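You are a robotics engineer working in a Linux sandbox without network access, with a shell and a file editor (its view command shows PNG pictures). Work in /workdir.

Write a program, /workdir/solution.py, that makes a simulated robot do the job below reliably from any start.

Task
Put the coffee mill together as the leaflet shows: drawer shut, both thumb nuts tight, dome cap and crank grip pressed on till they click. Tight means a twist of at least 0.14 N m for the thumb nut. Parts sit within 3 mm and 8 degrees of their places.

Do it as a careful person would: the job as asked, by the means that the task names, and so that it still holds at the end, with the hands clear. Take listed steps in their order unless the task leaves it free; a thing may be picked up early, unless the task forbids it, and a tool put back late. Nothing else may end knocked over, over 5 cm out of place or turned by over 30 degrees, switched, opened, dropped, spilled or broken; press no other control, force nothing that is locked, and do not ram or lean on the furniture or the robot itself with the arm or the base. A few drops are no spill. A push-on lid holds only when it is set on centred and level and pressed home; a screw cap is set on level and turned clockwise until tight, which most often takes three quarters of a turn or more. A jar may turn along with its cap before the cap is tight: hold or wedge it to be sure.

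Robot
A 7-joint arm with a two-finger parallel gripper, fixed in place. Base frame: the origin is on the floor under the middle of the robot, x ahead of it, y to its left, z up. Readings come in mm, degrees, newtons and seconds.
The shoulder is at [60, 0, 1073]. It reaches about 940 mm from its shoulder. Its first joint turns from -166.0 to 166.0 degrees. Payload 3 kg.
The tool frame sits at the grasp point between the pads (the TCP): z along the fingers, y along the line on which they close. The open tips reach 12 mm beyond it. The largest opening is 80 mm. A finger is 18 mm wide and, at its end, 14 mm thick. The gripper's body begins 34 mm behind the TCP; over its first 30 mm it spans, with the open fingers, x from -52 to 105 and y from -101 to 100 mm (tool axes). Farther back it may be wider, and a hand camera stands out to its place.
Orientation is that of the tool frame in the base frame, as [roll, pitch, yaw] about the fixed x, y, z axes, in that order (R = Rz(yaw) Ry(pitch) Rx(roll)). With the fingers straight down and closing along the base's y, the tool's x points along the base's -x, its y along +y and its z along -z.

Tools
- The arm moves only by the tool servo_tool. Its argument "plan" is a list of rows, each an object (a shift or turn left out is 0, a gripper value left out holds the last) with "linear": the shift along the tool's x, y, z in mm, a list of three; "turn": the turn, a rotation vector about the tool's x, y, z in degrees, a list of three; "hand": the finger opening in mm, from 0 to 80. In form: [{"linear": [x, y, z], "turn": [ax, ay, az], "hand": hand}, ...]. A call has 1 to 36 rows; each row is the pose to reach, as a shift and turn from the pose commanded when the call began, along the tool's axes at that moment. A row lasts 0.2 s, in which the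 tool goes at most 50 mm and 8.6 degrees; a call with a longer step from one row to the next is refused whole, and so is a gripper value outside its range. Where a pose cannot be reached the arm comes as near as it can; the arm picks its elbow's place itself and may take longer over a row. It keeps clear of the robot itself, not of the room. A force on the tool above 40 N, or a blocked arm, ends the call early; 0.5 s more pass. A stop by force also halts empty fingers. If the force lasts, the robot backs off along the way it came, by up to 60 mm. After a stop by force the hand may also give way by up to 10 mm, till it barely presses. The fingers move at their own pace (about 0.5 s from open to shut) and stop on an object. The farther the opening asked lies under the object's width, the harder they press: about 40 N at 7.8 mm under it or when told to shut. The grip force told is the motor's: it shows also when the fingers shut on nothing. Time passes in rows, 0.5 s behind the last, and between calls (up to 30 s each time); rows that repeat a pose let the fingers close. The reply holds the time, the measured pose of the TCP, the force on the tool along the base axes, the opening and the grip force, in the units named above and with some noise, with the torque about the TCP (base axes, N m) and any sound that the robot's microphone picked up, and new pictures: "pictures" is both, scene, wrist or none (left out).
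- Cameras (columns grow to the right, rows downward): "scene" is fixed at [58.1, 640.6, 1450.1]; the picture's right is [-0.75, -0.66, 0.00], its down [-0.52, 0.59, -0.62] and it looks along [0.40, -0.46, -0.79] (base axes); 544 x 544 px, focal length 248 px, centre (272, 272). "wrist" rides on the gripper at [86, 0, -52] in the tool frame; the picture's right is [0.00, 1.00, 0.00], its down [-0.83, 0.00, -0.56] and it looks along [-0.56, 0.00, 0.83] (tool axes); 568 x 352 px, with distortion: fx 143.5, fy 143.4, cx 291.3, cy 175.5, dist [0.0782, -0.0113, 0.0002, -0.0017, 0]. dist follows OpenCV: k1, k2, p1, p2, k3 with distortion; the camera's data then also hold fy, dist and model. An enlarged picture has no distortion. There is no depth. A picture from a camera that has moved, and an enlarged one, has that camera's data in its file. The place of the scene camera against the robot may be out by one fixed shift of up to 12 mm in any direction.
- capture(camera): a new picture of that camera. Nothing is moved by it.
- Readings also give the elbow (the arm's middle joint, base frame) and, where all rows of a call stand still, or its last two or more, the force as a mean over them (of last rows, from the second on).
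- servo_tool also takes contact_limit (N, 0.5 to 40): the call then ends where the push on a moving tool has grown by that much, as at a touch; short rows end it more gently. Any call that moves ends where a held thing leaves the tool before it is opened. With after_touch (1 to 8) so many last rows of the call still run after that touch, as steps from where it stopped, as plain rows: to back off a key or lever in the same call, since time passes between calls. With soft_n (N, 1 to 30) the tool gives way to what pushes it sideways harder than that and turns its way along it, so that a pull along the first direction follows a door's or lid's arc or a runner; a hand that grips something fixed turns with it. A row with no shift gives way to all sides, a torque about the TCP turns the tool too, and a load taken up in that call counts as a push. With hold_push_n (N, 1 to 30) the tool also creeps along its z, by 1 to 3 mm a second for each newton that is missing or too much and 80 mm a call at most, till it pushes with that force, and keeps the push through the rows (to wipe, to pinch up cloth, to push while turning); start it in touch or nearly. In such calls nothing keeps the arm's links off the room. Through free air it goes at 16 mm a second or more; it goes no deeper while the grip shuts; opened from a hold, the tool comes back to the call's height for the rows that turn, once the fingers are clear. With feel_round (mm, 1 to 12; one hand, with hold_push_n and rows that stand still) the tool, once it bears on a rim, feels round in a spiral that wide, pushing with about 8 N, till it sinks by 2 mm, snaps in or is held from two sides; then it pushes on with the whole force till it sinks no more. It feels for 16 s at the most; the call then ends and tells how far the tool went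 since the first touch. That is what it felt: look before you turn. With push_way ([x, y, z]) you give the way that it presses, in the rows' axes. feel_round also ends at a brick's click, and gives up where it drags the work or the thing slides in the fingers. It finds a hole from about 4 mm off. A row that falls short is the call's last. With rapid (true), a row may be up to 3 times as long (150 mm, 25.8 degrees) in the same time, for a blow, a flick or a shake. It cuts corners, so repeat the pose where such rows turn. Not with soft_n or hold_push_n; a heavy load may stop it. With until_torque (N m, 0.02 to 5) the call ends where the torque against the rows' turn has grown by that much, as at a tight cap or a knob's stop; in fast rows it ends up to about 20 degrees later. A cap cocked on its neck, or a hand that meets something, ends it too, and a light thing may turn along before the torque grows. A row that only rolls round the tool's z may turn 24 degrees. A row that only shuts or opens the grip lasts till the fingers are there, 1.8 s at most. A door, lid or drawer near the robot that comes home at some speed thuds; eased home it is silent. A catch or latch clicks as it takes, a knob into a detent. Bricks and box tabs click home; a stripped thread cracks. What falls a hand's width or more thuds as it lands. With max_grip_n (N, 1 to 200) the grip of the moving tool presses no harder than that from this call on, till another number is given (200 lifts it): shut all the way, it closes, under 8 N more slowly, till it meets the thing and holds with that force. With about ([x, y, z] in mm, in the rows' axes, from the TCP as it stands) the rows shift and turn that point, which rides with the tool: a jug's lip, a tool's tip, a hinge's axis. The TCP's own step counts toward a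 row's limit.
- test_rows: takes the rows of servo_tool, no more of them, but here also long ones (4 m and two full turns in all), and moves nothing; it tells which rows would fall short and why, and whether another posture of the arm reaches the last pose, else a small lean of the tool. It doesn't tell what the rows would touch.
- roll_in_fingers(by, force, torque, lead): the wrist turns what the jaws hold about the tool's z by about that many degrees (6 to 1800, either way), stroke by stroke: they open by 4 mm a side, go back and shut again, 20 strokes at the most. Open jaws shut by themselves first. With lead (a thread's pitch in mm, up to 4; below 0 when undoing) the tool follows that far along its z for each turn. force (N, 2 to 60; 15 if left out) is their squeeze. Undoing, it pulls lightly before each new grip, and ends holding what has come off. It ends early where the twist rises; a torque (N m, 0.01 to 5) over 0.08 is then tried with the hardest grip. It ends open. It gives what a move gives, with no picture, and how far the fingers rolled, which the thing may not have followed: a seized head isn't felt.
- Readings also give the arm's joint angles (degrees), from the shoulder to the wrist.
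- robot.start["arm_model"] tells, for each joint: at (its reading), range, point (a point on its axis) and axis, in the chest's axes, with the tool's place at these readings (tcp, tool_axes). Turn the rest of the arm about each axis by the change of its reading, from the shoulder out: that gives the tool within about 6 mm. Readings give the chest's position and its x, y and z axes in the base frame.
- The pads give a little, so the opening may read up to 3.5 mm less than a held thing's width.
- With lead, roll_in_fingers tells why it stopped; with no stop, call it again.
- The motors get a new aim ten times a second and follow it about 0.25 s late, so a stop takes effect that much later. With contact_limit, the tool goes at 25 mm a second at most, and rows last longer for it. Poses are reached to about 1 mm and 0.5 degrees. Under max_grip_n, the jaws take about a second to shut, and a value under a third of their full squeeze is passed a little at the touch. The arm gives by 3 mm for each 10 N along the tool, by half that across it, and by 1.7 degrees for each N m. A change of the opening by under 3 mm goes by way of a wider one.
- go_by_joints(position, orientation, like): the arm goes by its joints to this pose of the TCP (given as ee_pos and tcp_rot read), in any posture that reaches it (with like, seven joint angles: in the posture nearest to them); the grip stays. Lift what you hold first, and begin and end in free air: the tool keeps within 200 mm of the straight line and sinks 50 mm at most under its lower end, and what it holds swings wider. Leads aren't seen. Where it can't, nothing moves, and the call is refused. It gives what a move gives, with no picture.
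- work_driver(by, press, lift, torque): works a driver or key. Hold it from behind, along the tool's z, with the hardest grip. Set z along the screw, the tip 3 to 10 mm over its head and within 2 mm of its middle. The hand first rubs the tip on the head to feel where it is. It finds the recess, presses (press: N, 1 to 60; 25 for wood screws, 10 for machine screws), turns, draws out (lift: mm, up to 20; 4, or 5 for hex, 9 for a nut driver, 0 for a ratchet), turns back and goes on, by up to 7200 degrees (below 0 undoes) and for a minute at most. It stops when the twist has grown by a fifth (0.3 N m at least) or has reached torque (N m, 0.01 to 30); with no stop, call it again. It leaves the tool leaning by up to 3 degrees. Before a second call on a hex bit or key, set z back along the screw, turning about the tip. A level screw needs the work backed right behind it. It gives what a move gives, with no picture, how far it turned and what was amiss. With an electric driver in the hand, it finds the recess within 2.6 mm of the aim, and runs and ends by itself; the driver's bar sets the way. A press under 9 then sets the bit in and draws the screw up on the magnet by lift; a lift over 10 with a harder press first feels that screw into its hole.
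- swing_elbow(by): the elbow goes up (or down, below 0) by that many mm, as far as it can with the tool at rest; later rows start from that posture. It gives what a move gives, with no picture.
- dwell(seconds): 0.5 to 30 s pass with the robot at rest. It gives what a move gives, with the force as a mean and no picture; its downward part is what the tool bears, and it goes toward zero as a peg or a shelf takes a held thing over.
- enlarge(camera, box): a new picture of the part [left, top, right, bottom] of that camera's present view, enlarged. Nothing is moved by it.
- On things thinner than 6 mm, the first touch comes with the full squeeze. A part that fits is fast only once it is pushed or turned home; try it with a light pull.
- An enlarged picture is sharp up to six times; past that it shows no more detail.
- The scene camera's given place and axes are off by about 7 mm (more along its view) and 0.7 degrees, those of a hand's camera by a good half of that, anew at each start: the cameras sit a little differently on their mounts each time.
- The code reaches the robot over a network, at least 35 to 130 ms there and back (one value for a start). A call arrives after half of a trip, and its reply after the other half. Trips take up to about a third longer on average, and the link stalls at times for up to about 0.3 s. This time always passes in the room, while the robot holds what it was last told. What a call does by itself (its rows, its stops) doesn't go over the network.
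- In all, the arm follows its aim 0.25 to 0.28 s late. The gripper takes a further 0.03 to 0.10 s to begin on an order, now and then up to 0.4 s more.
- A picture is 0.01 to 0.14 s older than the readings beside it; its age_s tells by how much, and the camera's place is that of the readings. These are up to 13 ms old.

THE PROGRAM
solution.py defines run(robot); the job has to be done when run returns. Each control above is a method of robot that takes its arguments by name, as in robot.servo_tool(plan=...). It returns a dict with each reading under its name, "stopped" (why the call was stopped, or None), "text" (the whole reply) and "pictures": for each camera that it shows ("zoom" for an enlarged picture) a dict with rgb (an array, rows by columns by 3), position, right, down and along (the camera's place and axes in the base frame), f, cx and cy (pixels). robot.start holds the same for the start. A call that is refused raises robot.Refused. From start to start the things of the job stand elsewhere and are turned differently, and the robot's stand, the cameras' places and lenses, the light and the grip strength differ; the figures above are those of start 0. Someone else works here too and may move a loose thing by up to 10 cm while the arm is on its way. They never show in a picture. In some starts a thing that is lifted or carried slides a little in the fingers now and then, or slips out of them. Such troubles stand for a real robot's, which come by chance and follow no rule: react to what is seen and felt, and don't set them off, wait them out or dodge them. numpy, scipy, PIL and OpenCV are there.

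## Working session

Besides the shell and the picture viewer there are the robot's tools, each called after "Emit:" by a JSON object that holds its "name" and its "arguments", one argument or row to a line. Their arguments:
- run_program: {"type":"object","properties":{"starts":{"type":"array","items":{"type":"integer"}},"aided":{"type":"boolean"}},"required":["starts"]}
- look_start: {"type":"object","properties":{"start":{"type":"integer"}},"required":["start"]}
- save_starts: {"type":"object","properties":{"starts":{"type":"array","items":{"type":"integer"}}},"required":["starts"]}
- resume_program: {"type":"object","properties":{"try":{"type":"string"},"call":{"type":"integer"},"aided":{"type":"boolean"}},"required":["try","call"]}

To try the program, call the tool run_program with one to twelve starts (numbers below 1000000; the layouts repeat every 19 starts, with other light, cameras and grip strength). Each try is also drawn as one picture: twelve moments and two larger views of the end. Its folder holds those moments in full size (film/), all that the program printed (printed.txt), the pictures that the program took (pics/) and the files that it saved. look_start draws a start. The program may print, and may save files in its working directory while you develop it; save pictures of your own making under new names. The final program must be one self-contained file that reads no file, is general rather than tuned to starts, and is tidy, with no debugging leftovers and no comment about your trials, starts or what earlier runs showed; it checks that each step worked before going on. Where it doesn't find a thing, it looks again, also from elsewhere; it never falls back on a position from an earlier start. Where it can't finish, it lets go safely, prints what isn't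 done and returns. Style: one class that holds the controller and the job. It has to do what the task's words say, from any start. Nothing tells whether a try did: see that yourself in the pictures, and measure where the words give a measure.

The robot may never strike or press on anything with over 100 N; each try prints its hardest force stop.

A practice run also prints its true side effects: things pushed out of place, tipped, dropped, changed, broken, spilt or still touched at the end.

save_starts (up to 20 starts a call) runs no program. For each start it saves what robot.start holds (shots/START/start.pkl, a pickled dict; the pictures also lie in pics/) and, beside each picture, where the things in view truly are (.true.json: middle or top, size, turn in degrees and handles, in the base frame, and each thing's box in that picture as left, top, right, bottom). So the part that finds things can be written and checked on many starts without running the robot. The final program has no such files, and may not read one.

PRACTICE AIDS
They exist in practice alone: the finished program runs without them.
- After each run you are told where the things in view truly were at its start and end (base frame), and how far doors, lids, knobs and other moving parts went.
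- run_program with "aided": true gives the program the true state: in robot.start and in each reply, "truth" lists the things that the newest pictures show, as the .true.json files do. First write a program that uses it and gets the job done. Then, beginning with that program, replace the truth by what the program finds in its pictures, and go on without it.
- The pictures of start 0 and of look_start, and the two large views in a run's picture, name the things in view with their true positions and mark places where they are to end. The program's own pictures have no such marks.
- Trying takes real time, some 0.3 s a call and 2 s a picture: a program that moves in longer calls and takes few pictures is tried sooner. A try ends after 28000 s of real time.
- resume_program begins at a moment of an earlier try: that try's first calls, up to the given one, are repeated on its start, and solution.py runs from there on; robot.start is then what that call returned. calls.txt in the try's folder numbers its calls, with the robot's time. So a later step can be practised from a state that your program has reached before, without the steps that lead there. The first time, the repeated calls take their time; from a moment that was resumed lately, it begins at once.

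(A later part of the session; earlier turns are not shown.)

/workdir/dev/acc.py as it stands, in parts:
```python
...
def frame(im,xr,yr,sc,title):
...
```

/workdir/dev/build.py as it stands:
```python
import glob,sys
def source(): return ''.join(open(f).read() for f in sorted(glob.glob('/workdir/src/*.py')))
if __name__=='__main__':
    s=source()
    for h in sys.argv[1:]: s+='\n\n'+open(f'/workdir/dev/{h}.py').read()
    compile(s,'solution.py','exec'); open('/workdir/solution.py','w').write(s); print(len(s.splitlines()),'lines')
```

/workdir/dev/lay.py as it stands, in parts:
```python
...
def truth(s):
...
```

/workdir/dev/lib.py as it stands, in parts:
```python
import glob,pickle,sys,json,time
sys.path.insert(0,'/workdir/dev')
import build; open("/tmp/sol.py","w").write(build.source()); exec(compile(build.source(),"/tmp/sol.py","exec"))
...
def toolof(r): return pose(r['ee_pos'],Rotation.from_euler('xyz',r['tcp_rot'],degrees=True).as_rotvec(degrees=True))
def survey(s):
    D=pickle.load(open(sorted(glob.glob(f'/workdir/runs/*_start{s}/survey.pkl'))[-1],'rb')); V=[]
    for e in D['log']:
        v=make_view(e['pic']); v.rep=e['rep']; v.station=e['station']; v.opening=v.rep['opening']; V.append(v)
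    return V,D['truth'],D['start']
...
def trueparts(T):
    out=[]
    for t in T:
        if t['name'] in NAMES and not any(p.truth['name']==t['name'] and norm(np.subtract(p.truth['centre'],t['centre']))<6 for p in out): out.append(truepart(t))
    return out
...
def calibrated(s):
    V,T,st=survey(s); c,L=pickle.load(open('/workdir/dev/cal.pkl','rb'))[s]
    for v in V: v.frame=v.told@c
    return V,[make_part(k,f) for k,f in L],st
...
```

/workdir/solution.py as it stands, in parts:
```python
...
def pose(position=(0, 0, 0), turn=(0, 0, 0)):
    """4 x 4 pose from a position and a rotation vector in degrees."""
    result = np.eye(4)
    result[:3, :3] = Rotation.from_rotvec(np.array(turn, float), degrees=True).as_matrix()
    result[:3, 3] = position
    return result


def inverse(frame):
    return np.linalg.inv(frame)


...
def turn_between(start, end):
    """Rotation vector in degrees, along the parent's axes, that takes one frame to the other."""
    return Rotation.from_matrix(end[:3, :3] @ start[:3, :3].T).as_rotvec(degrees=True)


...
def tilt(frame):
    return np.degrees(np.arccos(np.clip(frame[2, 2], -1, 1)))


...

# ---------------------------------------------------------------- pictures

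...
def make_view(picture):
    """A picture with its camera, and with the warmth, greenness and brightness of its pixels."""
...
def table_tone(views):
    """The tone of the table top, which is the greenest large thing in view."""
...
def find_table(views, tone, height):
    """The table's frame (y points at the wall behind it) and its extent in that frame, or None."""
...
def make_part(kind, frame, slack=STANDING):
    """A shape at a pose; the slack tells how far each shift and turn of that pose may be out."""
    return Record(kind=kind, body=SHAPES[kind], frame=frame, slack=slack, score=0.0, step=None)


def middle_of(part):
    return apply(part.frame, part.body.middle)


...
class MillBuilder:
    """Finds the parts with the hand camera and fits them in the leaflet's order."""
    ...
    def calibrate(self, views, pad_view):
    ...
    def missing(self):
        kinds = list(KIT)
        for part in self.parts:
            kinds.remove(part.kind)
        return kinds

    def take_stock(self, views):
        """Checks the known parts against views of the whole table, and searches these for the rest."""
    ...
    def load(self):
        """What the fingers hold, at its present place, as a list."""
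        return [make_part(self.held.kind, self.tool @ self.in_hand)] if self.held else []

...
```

Emit:
{"name": "run_program", "arguments": {
  "starts": [10,11,12,13,14,15,16,17,18],
  "aided": true
}}

```text
start 10: the program ran to its end; ended at 48 s after 71 calls; force stops 0; side effects: none; picture: runs/012_start10/film.png
truly, at the start (base frame, mm): coffee mill case middle [566.0, 304.0, 787.0], turned -45.0 degrees; burr ring middle [466.0, 361.0, 757.0], turned -149.0 degrees; mill spindle middle [474.0, 438.0, 807.0], turned -45.0 degrees; bean hopper middle [694.0, 184.0, 769.0], turned 29.0 degrees; spindle sleeve middle [370.0, 572.0, 746.0], turned 162.0 degrees; setting wheel middle [420.0, 157.0, 744.0], turned -54.0 degrees; mill crank middle [549.0, 108.0, 750.0], turned 14.0 degrees; mill drawer middle [245.0, 532.0, 758.0], turned -20.0 degrees; thumb nut middle [328.0, 397.0, 749.0], turned -177.0 degrees; thumb nut middle [598.0, 35.0, 749.0], turned -76.0 degrees; dome cap middle [210.0, 323.0, 748.0], turned -86.0 degrees; crank grip middle [288.0, 333.0, 759.0], turned 14.0 degrees; parts block middle [414.0, 456.0, 747.0], turned -45.0 degrees; spoon pot middle [99.0, 516.0, 782.0], turned -45.0 degrees; cup peg middle [138.0, 612.0, 787.0], turned -45.0 degrees; cup peg middle [180.0, 654.0, 787.0], turned -45.0 degrees
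truly, at the end (base frame, mm): coffee mill case middle [566.0, 304.0, 787.0], turned -45.0 degrees; burr ring middle [466.0, 361.0, 757.0], turned -149.0 degrees; mill spindle middle [474.0, 438.0, 807.0], turned -45.0 degrees; bean hopper middle [694.0, 184.0, 769.0], turned 29.0 degrees; spindle sleeve middle [370.0, 572.0, 746.0], turned 162.0 degrees; setting wheel middle [420.0, 157.0, 744.0], turned -54.0 degrees; mill crank middle [549.0, 108.0, 750.0], turned 14.0 degrees; mill drawer middle [245.0, 532.0, 758.0], turned -20.0 degrees; thumb nut middle [328.0, 397.0, 749.0], turned -177.0 degrees; thumb nut middle [598.0, 35.0, 749.0], turned -76.0 degrees; dome cap middle [210.0, 323.0, 748.0], turned -86.0 degrees; crank grip middle [288.0, 333.0, 759.0], turned 14.0 degrees; parts block middle [414.0, 456.0, 747.0], turned -45.0 degrees; spoon pot middle [99.0, 516.0, 782.0], turned -45.0 degrees; leaflet middle [746.0, 359.0, 888.0], turned -46.0 degrees
truly, parts that move: light switch rocker turns from -7 (shut) to 7 (open) degrees: 7 at the start, 7 to 7 on the way, 7 at the end
[ 8.654e+01 -2.000e-02 -5.267e+01] [51.9, -13.8, -12.1, 149.9, -4.9, 33.6, 3.6] [31.4, -23.3, 13.1, 144.0, 6.0, 59.2, -5.0]

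start 11: the program ran to its end; ended at 45 s after 69 calls; force stops 0; side effects: none; picture: runs/012_start11/film.png
truly, at the start (base frame, mm): coffee mill case middle [437.0, 341.0, 787.0], turned -77.0 degrees; burr ring middle [466.0, 568.0, 750.0], turned 100.0 degrees; mill spindle middle [403.0, 509.0, 807.0], turned -45.0 degrees; bean hopper middle [623.0, 276.0, 769.0], turned -42.0 degrees; spindle sleeve middle [271.0, 414.0, 746.0], turned -128.0 degrees; setting wheel middle [379.0, 673.0, 744.0], turned -86.0 degrees; mill crank middle [557.0, 125.0, 750.0], turned 18.0 degrees; mill drawer middle [150.0, 567.0, 758.0], turned -17.0 degrees; thumb nut middle [525.0, 27.0, 749.0], turned -56.0 degrees; thumb nut middle [637.0, 76.0, 749.0], turned -5.0 degrees; dome cap middle [334.0, 535.0, 762.0], turned -60.0 degrees; crank grip middle [262.0, 353.0, 759.0], turned -89.0 degrees; leaflet middle [714.0, 391.0, 888.0], turned -43.0 degrees
truly, at the end (base frame, mm): coffee mill case middle [437.0, 341.0, 787.0], turned -77.0 degrees; burr ring middle [466.0, 568.0, 750.0], turned 100.0 degrees; mill spindle middle [403.0, 509.0, 807.0], turned -45.0 degrees; bean hopper middle [623.0, 276.0, 769.0], turned -42.0 degrees; spindle sleeve middle [271.0, 414.0, 746.0], turned -128.0 degrees; setting wheel middle [379.0, 673.0, 744.0], turned -86.0 degrees; mill crank middle [557.0, 125.0, 750.0], turned 18.0 degrees; mill drawer middle [150.0, 567.0, 758.0], turned -17.0 degrees; thumb nut middle [525.0, 27.0, 749.0], turned -56.0 degrees; thumb nut middle [637.0, 76.0, 749.0], turned -5.0 degrees; dome cap middle [334.0, 535.0, 762.0], turned -60.0 degrees; crank grip middle [262.0, 353.0, 759.0], turned -89.0 degrees;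 parts block middle [343.0, 527.0, 747.0], turned -45.0 degrees; leaflet middle [714.0, 391.0, 888.0], turned -43.0 degrees
truly, parts that move: light switch rocker turns from -7 (shut) to 7 (open) degrees: 7 at the start, 7 to 7 on the way, 7 at the end
[ 8.645e+01 -8.000e-02 -5.231e+01] [33.3, -7.4, 7.4, 143.2, 1.9, 33.8, -1.5] [38.8, -16.3, 6.5, 138.1, 1.8, 57.9, -1.4]

start 12: the program ran to its end; ended at 50 s after 70 calls; force stops 0; side effects: none; picture: runs/012_start12/film.png
truly, at the start (base frame, mm): coffee mill case middle [548.0, 345.0, 787.0], turned 130.0 degrees; burr ring middle [221.0, 370.0, 750.0], turned 81.0 degrees; mill spindle middle [441.0, 472.0, 807.0], turned -57.0 degrees; bean hopper middle [667.0, 225.0, 769.0], turned -123.0 degrees; mill crank middle [559.0, 151.0, 750.0], turned -76.0 degrees; mill drawer middle [403.0, 243.0, 758.0], turned 140.0 degrees; thumb nut middle [357.0, 337.0, 749.0], turned -133.0 degrees; thumb nut middle [580.0, 47.0, 749.0], turned -36.0 degrees; dome cap middle [307.0, 419.0, 748.0], turned -60.0 degrees
truly, at the end (base frame, mm): coffee mill case middle [548.0, 345.0, 787.0], turned 130.0 degrees; burr ring middle [221.0, 370.0, 750.0], turned 81.0 degrees; mill spindle middle [441.0, 472.0, 807.0], turned -57.0 degrees; bean hopper middle [667.0, 225.0, 769.0], turned -123.0 degrees; spindle sleeve middle [352.0, 665.0, 746.0], turned -141.0 degrees; setting wheel middle [250.0, 640.0, 744.0], turned -115.0 degrees; mill crank middle [559.0, 151.0, 750.0], turned -76.0 degrees; mill drawer middle [403.0, 243.0, 758.0], turned 140.0 degrees; thumb nut middle [357.0, 337.0, 749.0], turned -133.0 degrees; thumb nut middle [580.0, 47.0, 749.0], turned -36.0 degrees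; dome cap middle [307.0, 419.0, 748.0], turned -60.0 degrees; crank grip middle [413.0, 679.0, 759.0], turned 69.0 degrees; parts block middle [386.0, 502.0, 747.0], turned -57.0 degrees; leaflet middle [702.0, 402.0, 888.0], turned -44.0 degrees
[ 86.4   -0.18 -52.74] [14.7, -15.9, 22.5, 151.1, 10.6, 34.3, -8.0] [26.1, -25.9, 14.6, 146.0, 7.1, 59.3, -5.9]

start 13: the program ran to its end; ended at 46 s after 67 calls; force stops 0; side effects: none; picture: runs/012_start13/film.png
truly, at the start (base frame, mm): coffee mill case middle [479.0, 488.0, 787.0], turned 141.0 degrees; burr ring middle [263.0, 737.0, 750.0], turned -64.0 degrees; mill spindle middle [399.0, 584.0, 807.0], turned -50.0 degrees; bean hopper middle [676.0, 289.0, 769.0], turned 168.0 degrees; spindle sleeve middle [422.0, 699.0, 746.0], turned -41.0 degrees; setting wheel middle [347.0, 779.0, 744.0], turned 166.0 degrees; mill crank middle [515.0, 244.0, 750.0], turned -66.0 degrees; mill drawer middle [279.0, 430.0, 758.0], turned 153.0 degrees; thumb nut middle [488.0, 334.0, 749.0], turned 86.0 degrees; thumb nut middle [451.0, 365.0, 749.0], turned -129.0 degrees; dome cap middle [155.0, 617.0, 748.0], turned -4.0 degrees; crank grip middle [177.0, 546.0, 759.0], turned -103.0 degrees; leaflet middle [712.0, 472.0, 888.0], turned -45.0 degrees
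truly, at the end (base frame, mm): coffee mill case middle [479.0, 488.0, 787.0], turned 141.0 degrees; burr ring middle [263.0, 737.0, 750.0], turned -64.0 degrees; mill spindle middle [399.0, 584.0, 807.0], turned -50.0 degrees; bean hopper middle [676.0, 289.0, 769.0], turned 168.0 degrees; spindle sleeve middle [422.0, 699.0, 746.0], turned -41.0 degrees; setting wheel middle [347.0, 779.0, 744.0], turned 166.0 degrees; mill crank middle [515.0, 244.0, 750.0], turned -66.0 degrees; mill drawer middle [279.0, 430.0, 758.0], turned 153.0 degrees; thumb nut middle [488.0, 334.0, 749.0], turned 86.0 degrees; thumb nut middle [451.0, 365.0, 749.0], turned -129.0 degrees; dome cap middle [155.0, 617.0, 748.0], turned -4.0 degrees; crank grip middle [177.0, 546.0, 759.0], turned -103.0 degrees; leaflet middle [712.0, 472.0, 888.0], turned -45.0 degrees; parts block middle [340.0, 607.0, 747.0], turned -50.0 degrees
truly, parts that move: light switch rocker turns from -7 (shut) to 7 (open) degrees: 7 at the start, 7 to 7 on the way, 7 at the end
[ 8.750e+01  8.000e-02 -5.186e+01] [35.9, -4.7, 3.1, 140.1, 0.6, 34.5, -0.6] [37.7, -13.3, 5.8, 135.0, 1.4, 58.4, -1.2]

start 14: the program ran to its end; ended at 51 s after 71 calls; force stops 0; side effects: none; picture: runs/012_start14/film.png
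truly, at the start (base frame, mm): coffee mill case middle [588.0, 247.0, 787.0], turned 177.0 degrees; burr ring middle [420.0, 525.0, 759.0], turned -170.0 degrees; mill spindle middle [580.0, 474.0, 807.0], turned -45.0 degrees; bean hopper middle [800.0, 147.0, 769.0], turned 127.0 degrees; spindle sleeve middle [330.0, 584.0, 746.0], turned 126.0 degrees; setting wheel middle [654.0, 566.0, 744.0], turned -138.0 degrees; mill crank middle [783.0, 313.0, 750.0], turned 173.0 degrees; mill drawer middle [455.0, 359.0, 758.0], turned -160.0 degrees; thumb nut middle [431.0, 273.0, 749.0], turned 139.0 degrees; thumb nut middle [720.0, 56.0, 749.0], turned -132.0 degrees; crank grip middle [619.0, 414.0, 759.0], turned -77.0 degrees
truly, at the end (base frame, mm): coffee mill case middle [588.0, 247.0, 787.0], turned 177.0 degrees; burr ring middle [420.0, 525.0, 759.0], turned -170.0 degrees; mill spindle middle [580.0, 474.0, 807.0], turned -45.0 degrees; bean hopper middle [800.0, 147.0, 769.0], turned 127.0 degrees; spindle sleeve middle [330.0, 584.0, 746.0], turned 126.0 degrees; setting wheel middle [654.0, 566.0, 744.0], turned -138.0 degrees; mill crank middle [783.0, 313.0, 750.0], turned 173.0 degrees; mill drawer middle [455.0, 359.0, 758.0], turned -160.0 degrees; thumb nut middle [431.0, 273.0, 749.0], turned 139.0 degrees; thumb nut middle [720.0, 56.0, 749.0], turned -132.0 degrees; dome cap middle [671.0, 431.0, 748.0], turned 87.0 degrees; crank grip middle [619.0, 414.0, 759.0], turned -77.0 degrees; parts block middle [520.0, 491.0, 747.0], turned -45.0 degrees; spoon pot middle [205.0, 552.0, 782.0], turned -45.0 degrees; cup peg middle [244.0, 647.0, 787.0], turned -45.0 degrees; cup peg middle [286.0, 689.0, 787.0], turned -45.0 degrees
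truly, parts that move: light switch rocker turns from -7 (shut) to 7 (open) degrees: 7 at the start, 7 to 7 on the way, 7 at the end
[ 8.648e+01  6.000e-02 -5.211e+01] [62.2, 10.5, -21.5, 121.3, 5.8, 39.3, -4.0] [44.6, 2.4, 0.4, 117.2, 0.0, 60.4, -0.1]

start 15: the program ran to its end; ended at 42 s after 68 calls; force stops 0; side effects: none; picture: runs/012_start15/film.png
truly, at the start (base frame, mm): coffee mill case middle [529.0, 263.0, 787.0], turned 56.0 degrees; burr ring middle [578.0, 386.0, 750.0], turned -159.0 degrees; mill spindle middle [473.0, 487.0, 807.0], turned -58.0 degrees; bean hopper middle [687.0, 59.0, 769.0], turned -36.0 degrees; spindle sleeve middle [500.0, 533.0, 746.0], turned -24.0 degrees; setting wheel middle [332.0, 435.0, 744.0], turned 28.0 degrees; mill crank middle [381.0, 214.0, 750.0], turned -92.0 degrees; mill drawer middle [312.0, 319.0, 758.0], turned -39.0 degrees; thumb nut middle [568.0, 98.0, 749.0], turned -122.0 degrees; thumb nut middle [572.0, 4.0, 749.0], turned -138.0 degrees; dome cap middle [354.0, 536.0, 762.0], turned -45.0 degrees; crank grip middle [212.0, 370.0, 759.0], turned -46.0 degrees; leaflet middle [776.0, 336.0, 888.0], turned -46.0 degrees
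truly, at the end (base frame, mm): coffee mill case middle [529.0, 263.0, 787.0], turned 56.0 degrees; burr ring middle [578.0, 386.0, 750.0], turned -159.0 degrees; mill spindle middle [473.0, 487.0, 807.0], turned -58.0 degrees; bean hopper middle [687.0, 59.0, 769.0], turned -36.0 degrees; spindle sleeve middle [500.0, 533.0, 746.0], turned -24.0 degrees; setting wheel middle [332.0, 435.0, 744.0], turned 28.0 degrees; mill crank middle [381.0, 214.0, 750.0], turned -92.0 degrees; mill drawer middle [312.0, 319.0, 758.0], turned -39.0 degrees; thumb nut middle [568.0, 98.0, 749.0], turned -122.0 degrees; thumb nut middle [572.0, 4.0, 749.0], turned -138.0 degrees; dome cap middle [354.0, 536.0, 762.0], turned -45.0 degrees; crank grip middle [212.0, 370.0, 759.0], turned -46.0 degrees; parts block middle [418.0, 518.0, 747.0], turned -58.0 degrees; leaflet middle [776.0, 336.0, 888.0], turned -46.0 degrees; spoon pot middle [99.0, 516.0, 782.0], turned -45.0 degrees
truly, parts that move: light switch rocker turns from -7 (shut) to 7 (open) degrees: 7 at the start, 7 to 7 on the way, 7 at the end
[ 8.650e+01 -8.000e-02 -5.226e+01] [33.6, -7.3, 6.2, 143.3, 1.3, 33.6, -1.1] [39.2, -16.1, 5.0, 137.9, 1.7, 58.3, -1.3]

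start 16: the program ran to its end; ended at 44 s after 68 calls; force stops 0; side effects: none; picture: runs/012_start16/film.png
truly, at the start (base frame, mm): coffee mill case middle [662.0, 283.0, 787.0], turned -63.0 degrees; burr ring middle [611.0, 509.0, 750.0], turned -108.0 degrees; mill spindle middle [540.0, 455.0, 807.0], turned -41.0 degrees; bean hopper middle [781.0, 154.0, 769.0], turned 121.0 degrees; spindle sleeve middle [342.0, 327.0, 746.0], turned 56.0 degrees; setting wheel middle [474.0, 436.0, 758.0], turned -175.0 degrees; mill crank middle [683.0, 32.0, 750.0], turned -144.0 degrees; mill drawer middle [282.0, 427.0, 758.0], turned -93.0 degrees; thumb nut middle [464.0, 169.0, 749.0], turned -179.0 degrees; thumb nut middle [565.0, 165.0, 749.0], turned -60.0 degrees; dome cap middle [598.0, 426.0, 748.0], turned -48.0 degrees; crank grip middle [538.0, 616.0, 759.0], turned 44.0 degrees
truly, at the end (base frame, mm): coffee mill case middle [662.0, 283.0, 787.0], turned -63.0 degrees; burr ring middle [611.0, 509.0, 750.0], turned -108.0 degrees; mill spindle middle [540.0, 455.0, 807.0], turned -41.0 degrees; bean hopper middle [781.0, 154.0, 769.0], turned 121.0 degrees; spindle sleeve middle [342.0, 327.0, 746.0], turned 56.0 degrees; setting wheel middle [474.0, 436.0, 758.0], turned -175.0 degrees; mill crank middle [683.0, 32.0, 750.0], turned -144.0 degrees; mill drawer middle [282.0, 427.0, 758.0], turned -93.0 degrees; thumb nut middle [464.0, 169.0, 749.0], turned -179.0 degrees; thumb nut middle [565.0, 165.0, 749.0], turned -60.0 degrees; dome cap middle [598.0, 426.0, 748.0], turned -48.0 degrees; crank grip middle [538.0, 616.0, 759.0], turned 44.0 degrees; parts block middle [479.0, 468.0, 747.0], turned -41.0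 degrees; spoon pot middle [170.0, 516.0, 782.0], turned -45.0 degrees; cup peg middle [209.0, 612.0, 787.0], turned -45.0 degrees; cup peg middle [251.0, 654.0, 787.0], turned -45.0 degrees
truly, parts that move: light switch rocker turns from -7 (shut) to 7 (open) degrees: 7 at the start, 7 to 7 on the way, 7 at the end
[ 86.51  -0.2  -52.67] [26.8, -2.0, 13.9, 136.9, 0.7, 35.0, -0.3] [43.1, -10.3, 1.9, 132.0, 0.1, 58.5, -0.1]

start 17: the program ran to its end; ended at 45 s after 70 calls; force stops 0; side effects: none; picture: runs/012_start17/film.png
truly, at the start (base frame, mm): coffee mill case middle [633.0, 376.0, 787.0], turned 41.0 degrees; burr ring middle [388.0, 312.0, 750.0], turned -116.0 degrees; mill spindle middle [553.0, 608.0, 807.0], turned -27.0 degrees; bean hopper middle [753.0, 251.0, 769.0], turned 137.0 degrees; spindle sleeve middle [486.0, 333.0, 746.0], turned -86.0 degrees; setting wheel middle [532.0, 447.0, 744.0], turned -180.0 degrees; mill crank middle [672.0, 114.0, 750.0], turned 54.0 degrees; mill drawer middle [360.0, 395.0, 758.0], turned -45.0 degrees; thumb nut middle [572.0, 252.0, 749.0], turned 169.0 degrees; thumb nut middle [452.0, 291.0, 749.0], turned 106.0 degrees; dome cap middle [428.0, 360.0, 748.0], turned -122.0 degrees; crank grip middle [292.0, 497.0, 759.0], turned -164.0 degrees; spoon pot middle [134.0, 622.0, 782.0], turned -45.0 degrees; cup peg middle [173.0, 718.0, 787.0], turned -45.0 degrees; post knob middle [89.0, 682.0, 751.0], turned -45.0 degrees; parts block middle [491.0, 606.0, 747.0], turned -27.0 degrees
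truly, at the end (base frame, mm): coffee mill case middle [633.0, 376.0, 787.0], turned 41.0 degrees; burr ring middle [388.0, 312.0, 750.0], turned -116.0 degrees; mill spindle middle [553.0, 608.0, 807.0], turned -27.0 degrees; bean hopper middle [753.0, 251.0, 769.0], turned 137.0 degrees; spindle sleeve middle [486.0, 333.0, 746.0], turned -86.0 degrees; setting wheel middle [532.0, 447.0, 744.0], turned -180.0 degrees; mill crank middle [672.0, 114.0, 750.0], turned 54.0 degrees; mill drawer middle [360.0, 395.0, 758.0], turned -45.0 degrees; thumb nut middle [572.0, 252.0, 749.0], turned 169.0 degrees; thumb nut middle [452.0, 291.0, 749.0], turned 106.0 degrees; dome cap middle [428.0, 360.0, 748.0], turned -122.0 degrees; crank grip middle [292.0, 497.0, 759.0], turned -164.0 degrees; parts block middle [491.0, 606.0, 747.0], turned -27.0 degrees; leaflet middle [800.0, 441.0, 888.0], turned -45.0 degrees
[ 8.639e+01 -3.000e-02 -5.242e+01] [53.1, 5.3, -12.4, 127.7, 1.4, 37.0, -1.1] [54.0, -2.1, -9.2, 122.7, -0.3, 59.3, 0.1]

start 18: the program ran to its end; ended at 46 s after 68 calls; force stops 0; side effects: none; picture: runs/012_start18/film.png
truly, at the start (base frame, mm): coffee mill case middle [498.0, 408.0, 787.0], turned 32.0 degrees; burr ring middle [467.0, 617.0, 750.0], turned -60.0 degrees; mill spindle middle [449.0, 539.0, 807.0], turned -45.0 degrees; bean hopper middle [683.0, 227.0, 769.0], turned 49.0 degrees; spindle sleeve middle [258.0, 512.0, 746.0], turned 58.0 degrees; setting wheel middle [294.0, 659.0, 744.0], turned 115.0 degrees; mill crank middle [516.0, 210.0, 750.0], turned -2.0 degrees; mill drawer middle [319.0, 313.0, 758.0], turned -135.0 degrees; thumb nut middle [448.0, 248.0, 749.0], turned 39.0 degrees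; thumb nut middle [348.0, 420.0, 749.0], turned -26.0 degrees; dome cap middle [281.0, 478.0, 748.0], turned 33.0 degrees; crank grip middle [221.0, 472.0, 759.0], turned -77.0 degrees; leaflet middle [732.0, 443.0, 888.0], turned -48.0 degrees; parts block middle [388.0, 557.0, 747.0], turned -45.0 degrees
truly, at the end (base frame, mm): coffee mill case middle [498.0, 408.0, 787.0], turned 32.0 degrees; burr ring middle [467.0, 617.0, 750.0], turned -60.0 degrees; mill spindle middle [449.0, 539.0, 807.0], turned -45.0 degrees; bean hopper middle [683.0, 227.0, 769.0], turned 49.0 degrees; spindle sleeve middle [258.0, 512.0, 746.0], turned 58.0 degrees; setting wheel middle [294.0, 659.0, 744.0], turned 115.0 degrees; mill crank middle [516.0, 210.0, 750.0], turned -2.0 degrees; mill drawer middle [319.0, 313.0, 758.0], turned -135.0 degrees; thumb nut middle [448.0, 248.0, 749.0], turned 39.0 degrees; thumb nut middle [348.0, 420.0, 749.0], turned -26.0 degrees; dome cap middle [281.0, 478.0, 748.0], turned 33.0 degrees; crank grip middle [221.0, 472.0, 759.0], turned -77.0 degrees; parts block middle [388.0, 557.0, 747.0], turned -45.0 degrees; leaflet middle [732.0, 443.0, 888.0], turned -48.0 degrees
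truly, parts that move: light switch rocker turns from -7 (shut) to 7 (open) degrees: 7 at the start, 7 to 7 on the way, 7 at the end
[ 8.647e+01  1.000e-02 -5.247e+01] [40.3, -0.3, 0.6, 134.8, -0.2, 35.3, 0.5] [41.6, -8.3, 3.3, 129.9, 0.6, 58.3, -0.5]
```

```bash
cd /workdir && ls src
cat > dev/off.py <<'E'
import sys; sys.path.insert(0,'/workdir/dev')
from lib import *
def bare_builder(st):
    b=MillBuilder.__new__(MillBuilder); b.reading=st; b.shoulder=np.array([60,0,1073.]); b.reading_bias=np.zeros(3); b.parts=[]; b.held=b.in_hand=None; b.clutter=np.zeros((0,3)); b.mount_error=np.eye(4); return b
def cover(v,mount):
    T=v.told@inverse(mount); v.cover=[make_part("finger",T@pose(turn=(0,0,k))@pose((0,v.rep['opening']/2,0))) for k in (0,180)]
def replay(s):
    if s<10:
        V,P,st=calibrated(s); T=survey(s)[1]; b=bare_builder(st); W=V[2:]; b.mount=inverse(toolof(W[0].rep))@W[0].told
        for v in W: cover(v,b.mount)
        b.tone=table_tone(W); b.table=find_table(W,b.tone,np.median([p.frame[2,3] for p in P if p.kind in('case','hopper','block')]))
    else:
        D=pickle.load(open(sorted(glob.glob(f'/workdir/runs/*_start{s}/survey2.pkl'))[-1],'rb')); b=bare_builder(D['start']); b.mount=D['mount']; b.table=D['table']; V=[]; T=D['truth']
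        for e in D['log']: v=make_view(e['pic']); v.rep=e['rep']; cover(v,b.mount); V.append(v)
        pad=[v for v in V if v.rep['opening']<5][0]; W=[v for v in V if v is not pad]; b.calibrate(W,pad)
    return b,W,T
def perr(f,P):
    def e(p):
        d=norm(middle_of(f)-(p.truth['centre'] if p.truth['tilt']>3 else middle_of(p))); a=turn_between(f.frame,p.frame)[2]
        return d+(abs(tilt(f.frame)-p.truth['tilt'])/3 if f.body.round else abs((a+90)%180-90) if f.kind in('hopper','block') else abs(a))
    return min([e(p) for p in P if p.kind==f.kind] or [999])
def stored(s):
    d=pickle.load(open(f'/tmp/w{s}.pkl','rb')); b=bare_builder(d['st']); b.table=d['table']; b.clutter=d['clutter']; b.parts=[make_part(k,f) for k,f in d['parts']]; return b
if __name__=='__main__':
  for s in map(int,sys.argv[1:]):
    t0=time.time(); b,W,T=replay(s); t1=time.time(); b.take_stock(W); P=trueparts(T)
    print(s,b.table.frame[2,3].round(1),*[f'{p.kind[:3]} {p.score:.2f}{"" if perr(p,P)<3 else " WRONG%.0f"%perr(p,P)}'.replace('0.','.') for p in b.parts],'MISSING' if b.missing() else '',*b.missing(),round(t1-t0),round(time.time()-t1),flush=True)
    pickle.dump(dict(st={k:v for k,v in b.reading.items() if k!='pictures'},table=b.table,clutter=b.clutter,parts=[(p.kind,p.frame) for p in b.parts],truth=T),open(f'/tmp/w{s}.pkl','wb'))
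E
export OMP_NUM_THREADS=1 OPENBLAS_NUM_THREADS=1; python3 dev/off.py 10 11 12 13 0 1 2 3 4 & python3 dev/off.py 14 15 16 17 18 5 6 7 8 9; wait
```

```text
0_head.py
a_geometry.py
b_shapes.py
c_pictures.py
d_fitting.py
e_finding.py
g_hand.py
m1_motion.py
m2_seeing.py
m3_planning.py
14 740.4 cas .50 hop .67 blo .67 dra .57 cra .55 spi .52 gri .54 whe .55 rin .58 nut .59 nut .54 sle .63 cap .43  12 43
10 740.4 cas .53 hop .75 blo .78 dra .63 cra .61 spi .54 gri .53 whe .66 rin .63 nut .67 nut .66 sle .27 WRONG509 cap .51  12 45
11 740.8 cas .54 hop .70 blo .70 dra .57 cra .54 spi .59 gri .58 whe .62 rin .59 nut .64 nut .63 sle .59 cap .45  13 31
15 740.7 cas .45 hop .66 blo .68 dra .59 cra .52 spi .48 gri .59 whe .60 rin .53 nut .63 nut .60 sle .63 cap .37  11 33
16 740.2 cas .51 hop .71 blo .72 dra .61 cra .55 spi .52 gri .48 whe .61 rin .56 nut .66 nut .64 sle .56 cap .44  12 37
12 740.1 cas .49 hop .68 blo .68 dra .58 cra .52 spi .52 gri .47 whe .58 rin .62 nut .64 nut .62 sle .62 cap .42  14 40
13 740.1 cas .57 hop .72 blo .80 dra .58 cra .55 spi .60 gri .60 whe .55 rin .53 nut .66 nut .65 sle .65 MISSING cap 14 49
17 740.3 cas .50 hop .72 blo .70 dra .60 cra .54 spi .45 gri .61 whe .61 rin .58 nut .67 nut .62 sle .30 WRONG334 cap .36 WRONG64  16 59
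0 740.5 cas .44 hop .69 blo .66 dra .58 cra .52 spi .53 gri .49 whe .59 rin .51 nut .65 nut .64 sle .65 cap .44  1 39
18 740.8 cas .54 hop .73 blo .69 dra .56 cra .59 spi .55 gri .62 whe .62 rin .59 nut .69 nut .68 sle .63 MISSING cap 13 45
1 740.7 cas .46 hop .65 blo .67 dra .57 cra .55 spi .51 gri .57 whe .60 rin .54 nut .64 nut .63 sle .61 cap .38  1 31
5 740.6 cas .38 hop .62 blo .67 dra .56 cra .42 spi .48 gri .51 whe .60 rin .55 nut .59 nut .55 sle .58 cap .37  1 32
2 740.7 cas .44 hop .63 blo .76 dra .53 cra .51 spi .51 gri .57 whe .56 rin .56 nut .59 nut .56 sle .60 cap .28 WRONG616  1 38
6 740.6 cas .40 hop .59 blo .68 dra .51 cra .53 spi .44 gri .47 whe .55 rin .56 nut .61 nut .57 sle .57 cap .43  1 45
3 740.8 cas .43 hop .68 blo .70 dra .60 cra .53 spi .52 gri .56 whe .61 rin .62 nut .64 nut .64 sle .61 cap .47  1 53
7 741.4 cas .52 hop .74 blo .74 dra .58 cra .54 spi .53 gri .55 whe .67 rin .59 nut .63 nut .63 sle .66 cap .49  1 48
4 740.5 cas .47 hop .71 blo .76 dra .59 cra .52 spi .56 gri .56 whe .63 rin .62 nut .68 nut .63 sle .54 cap .48  1 39
8 740.3 cas .51 hop .72 blo .71 dra .57 cra .58 spi .54 gri .57 whe .63 rin .55 nut .67 nut .63 sle .65 cap .30 WRONG124  1 45
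9 740.1 cas .51 hop .68 blo .71 dra .54 cra .54 spi .54 gri .56 whe .64 rin .61 nut .67 nut .63 sle .39 WRONG662 cap .49  1 43
```

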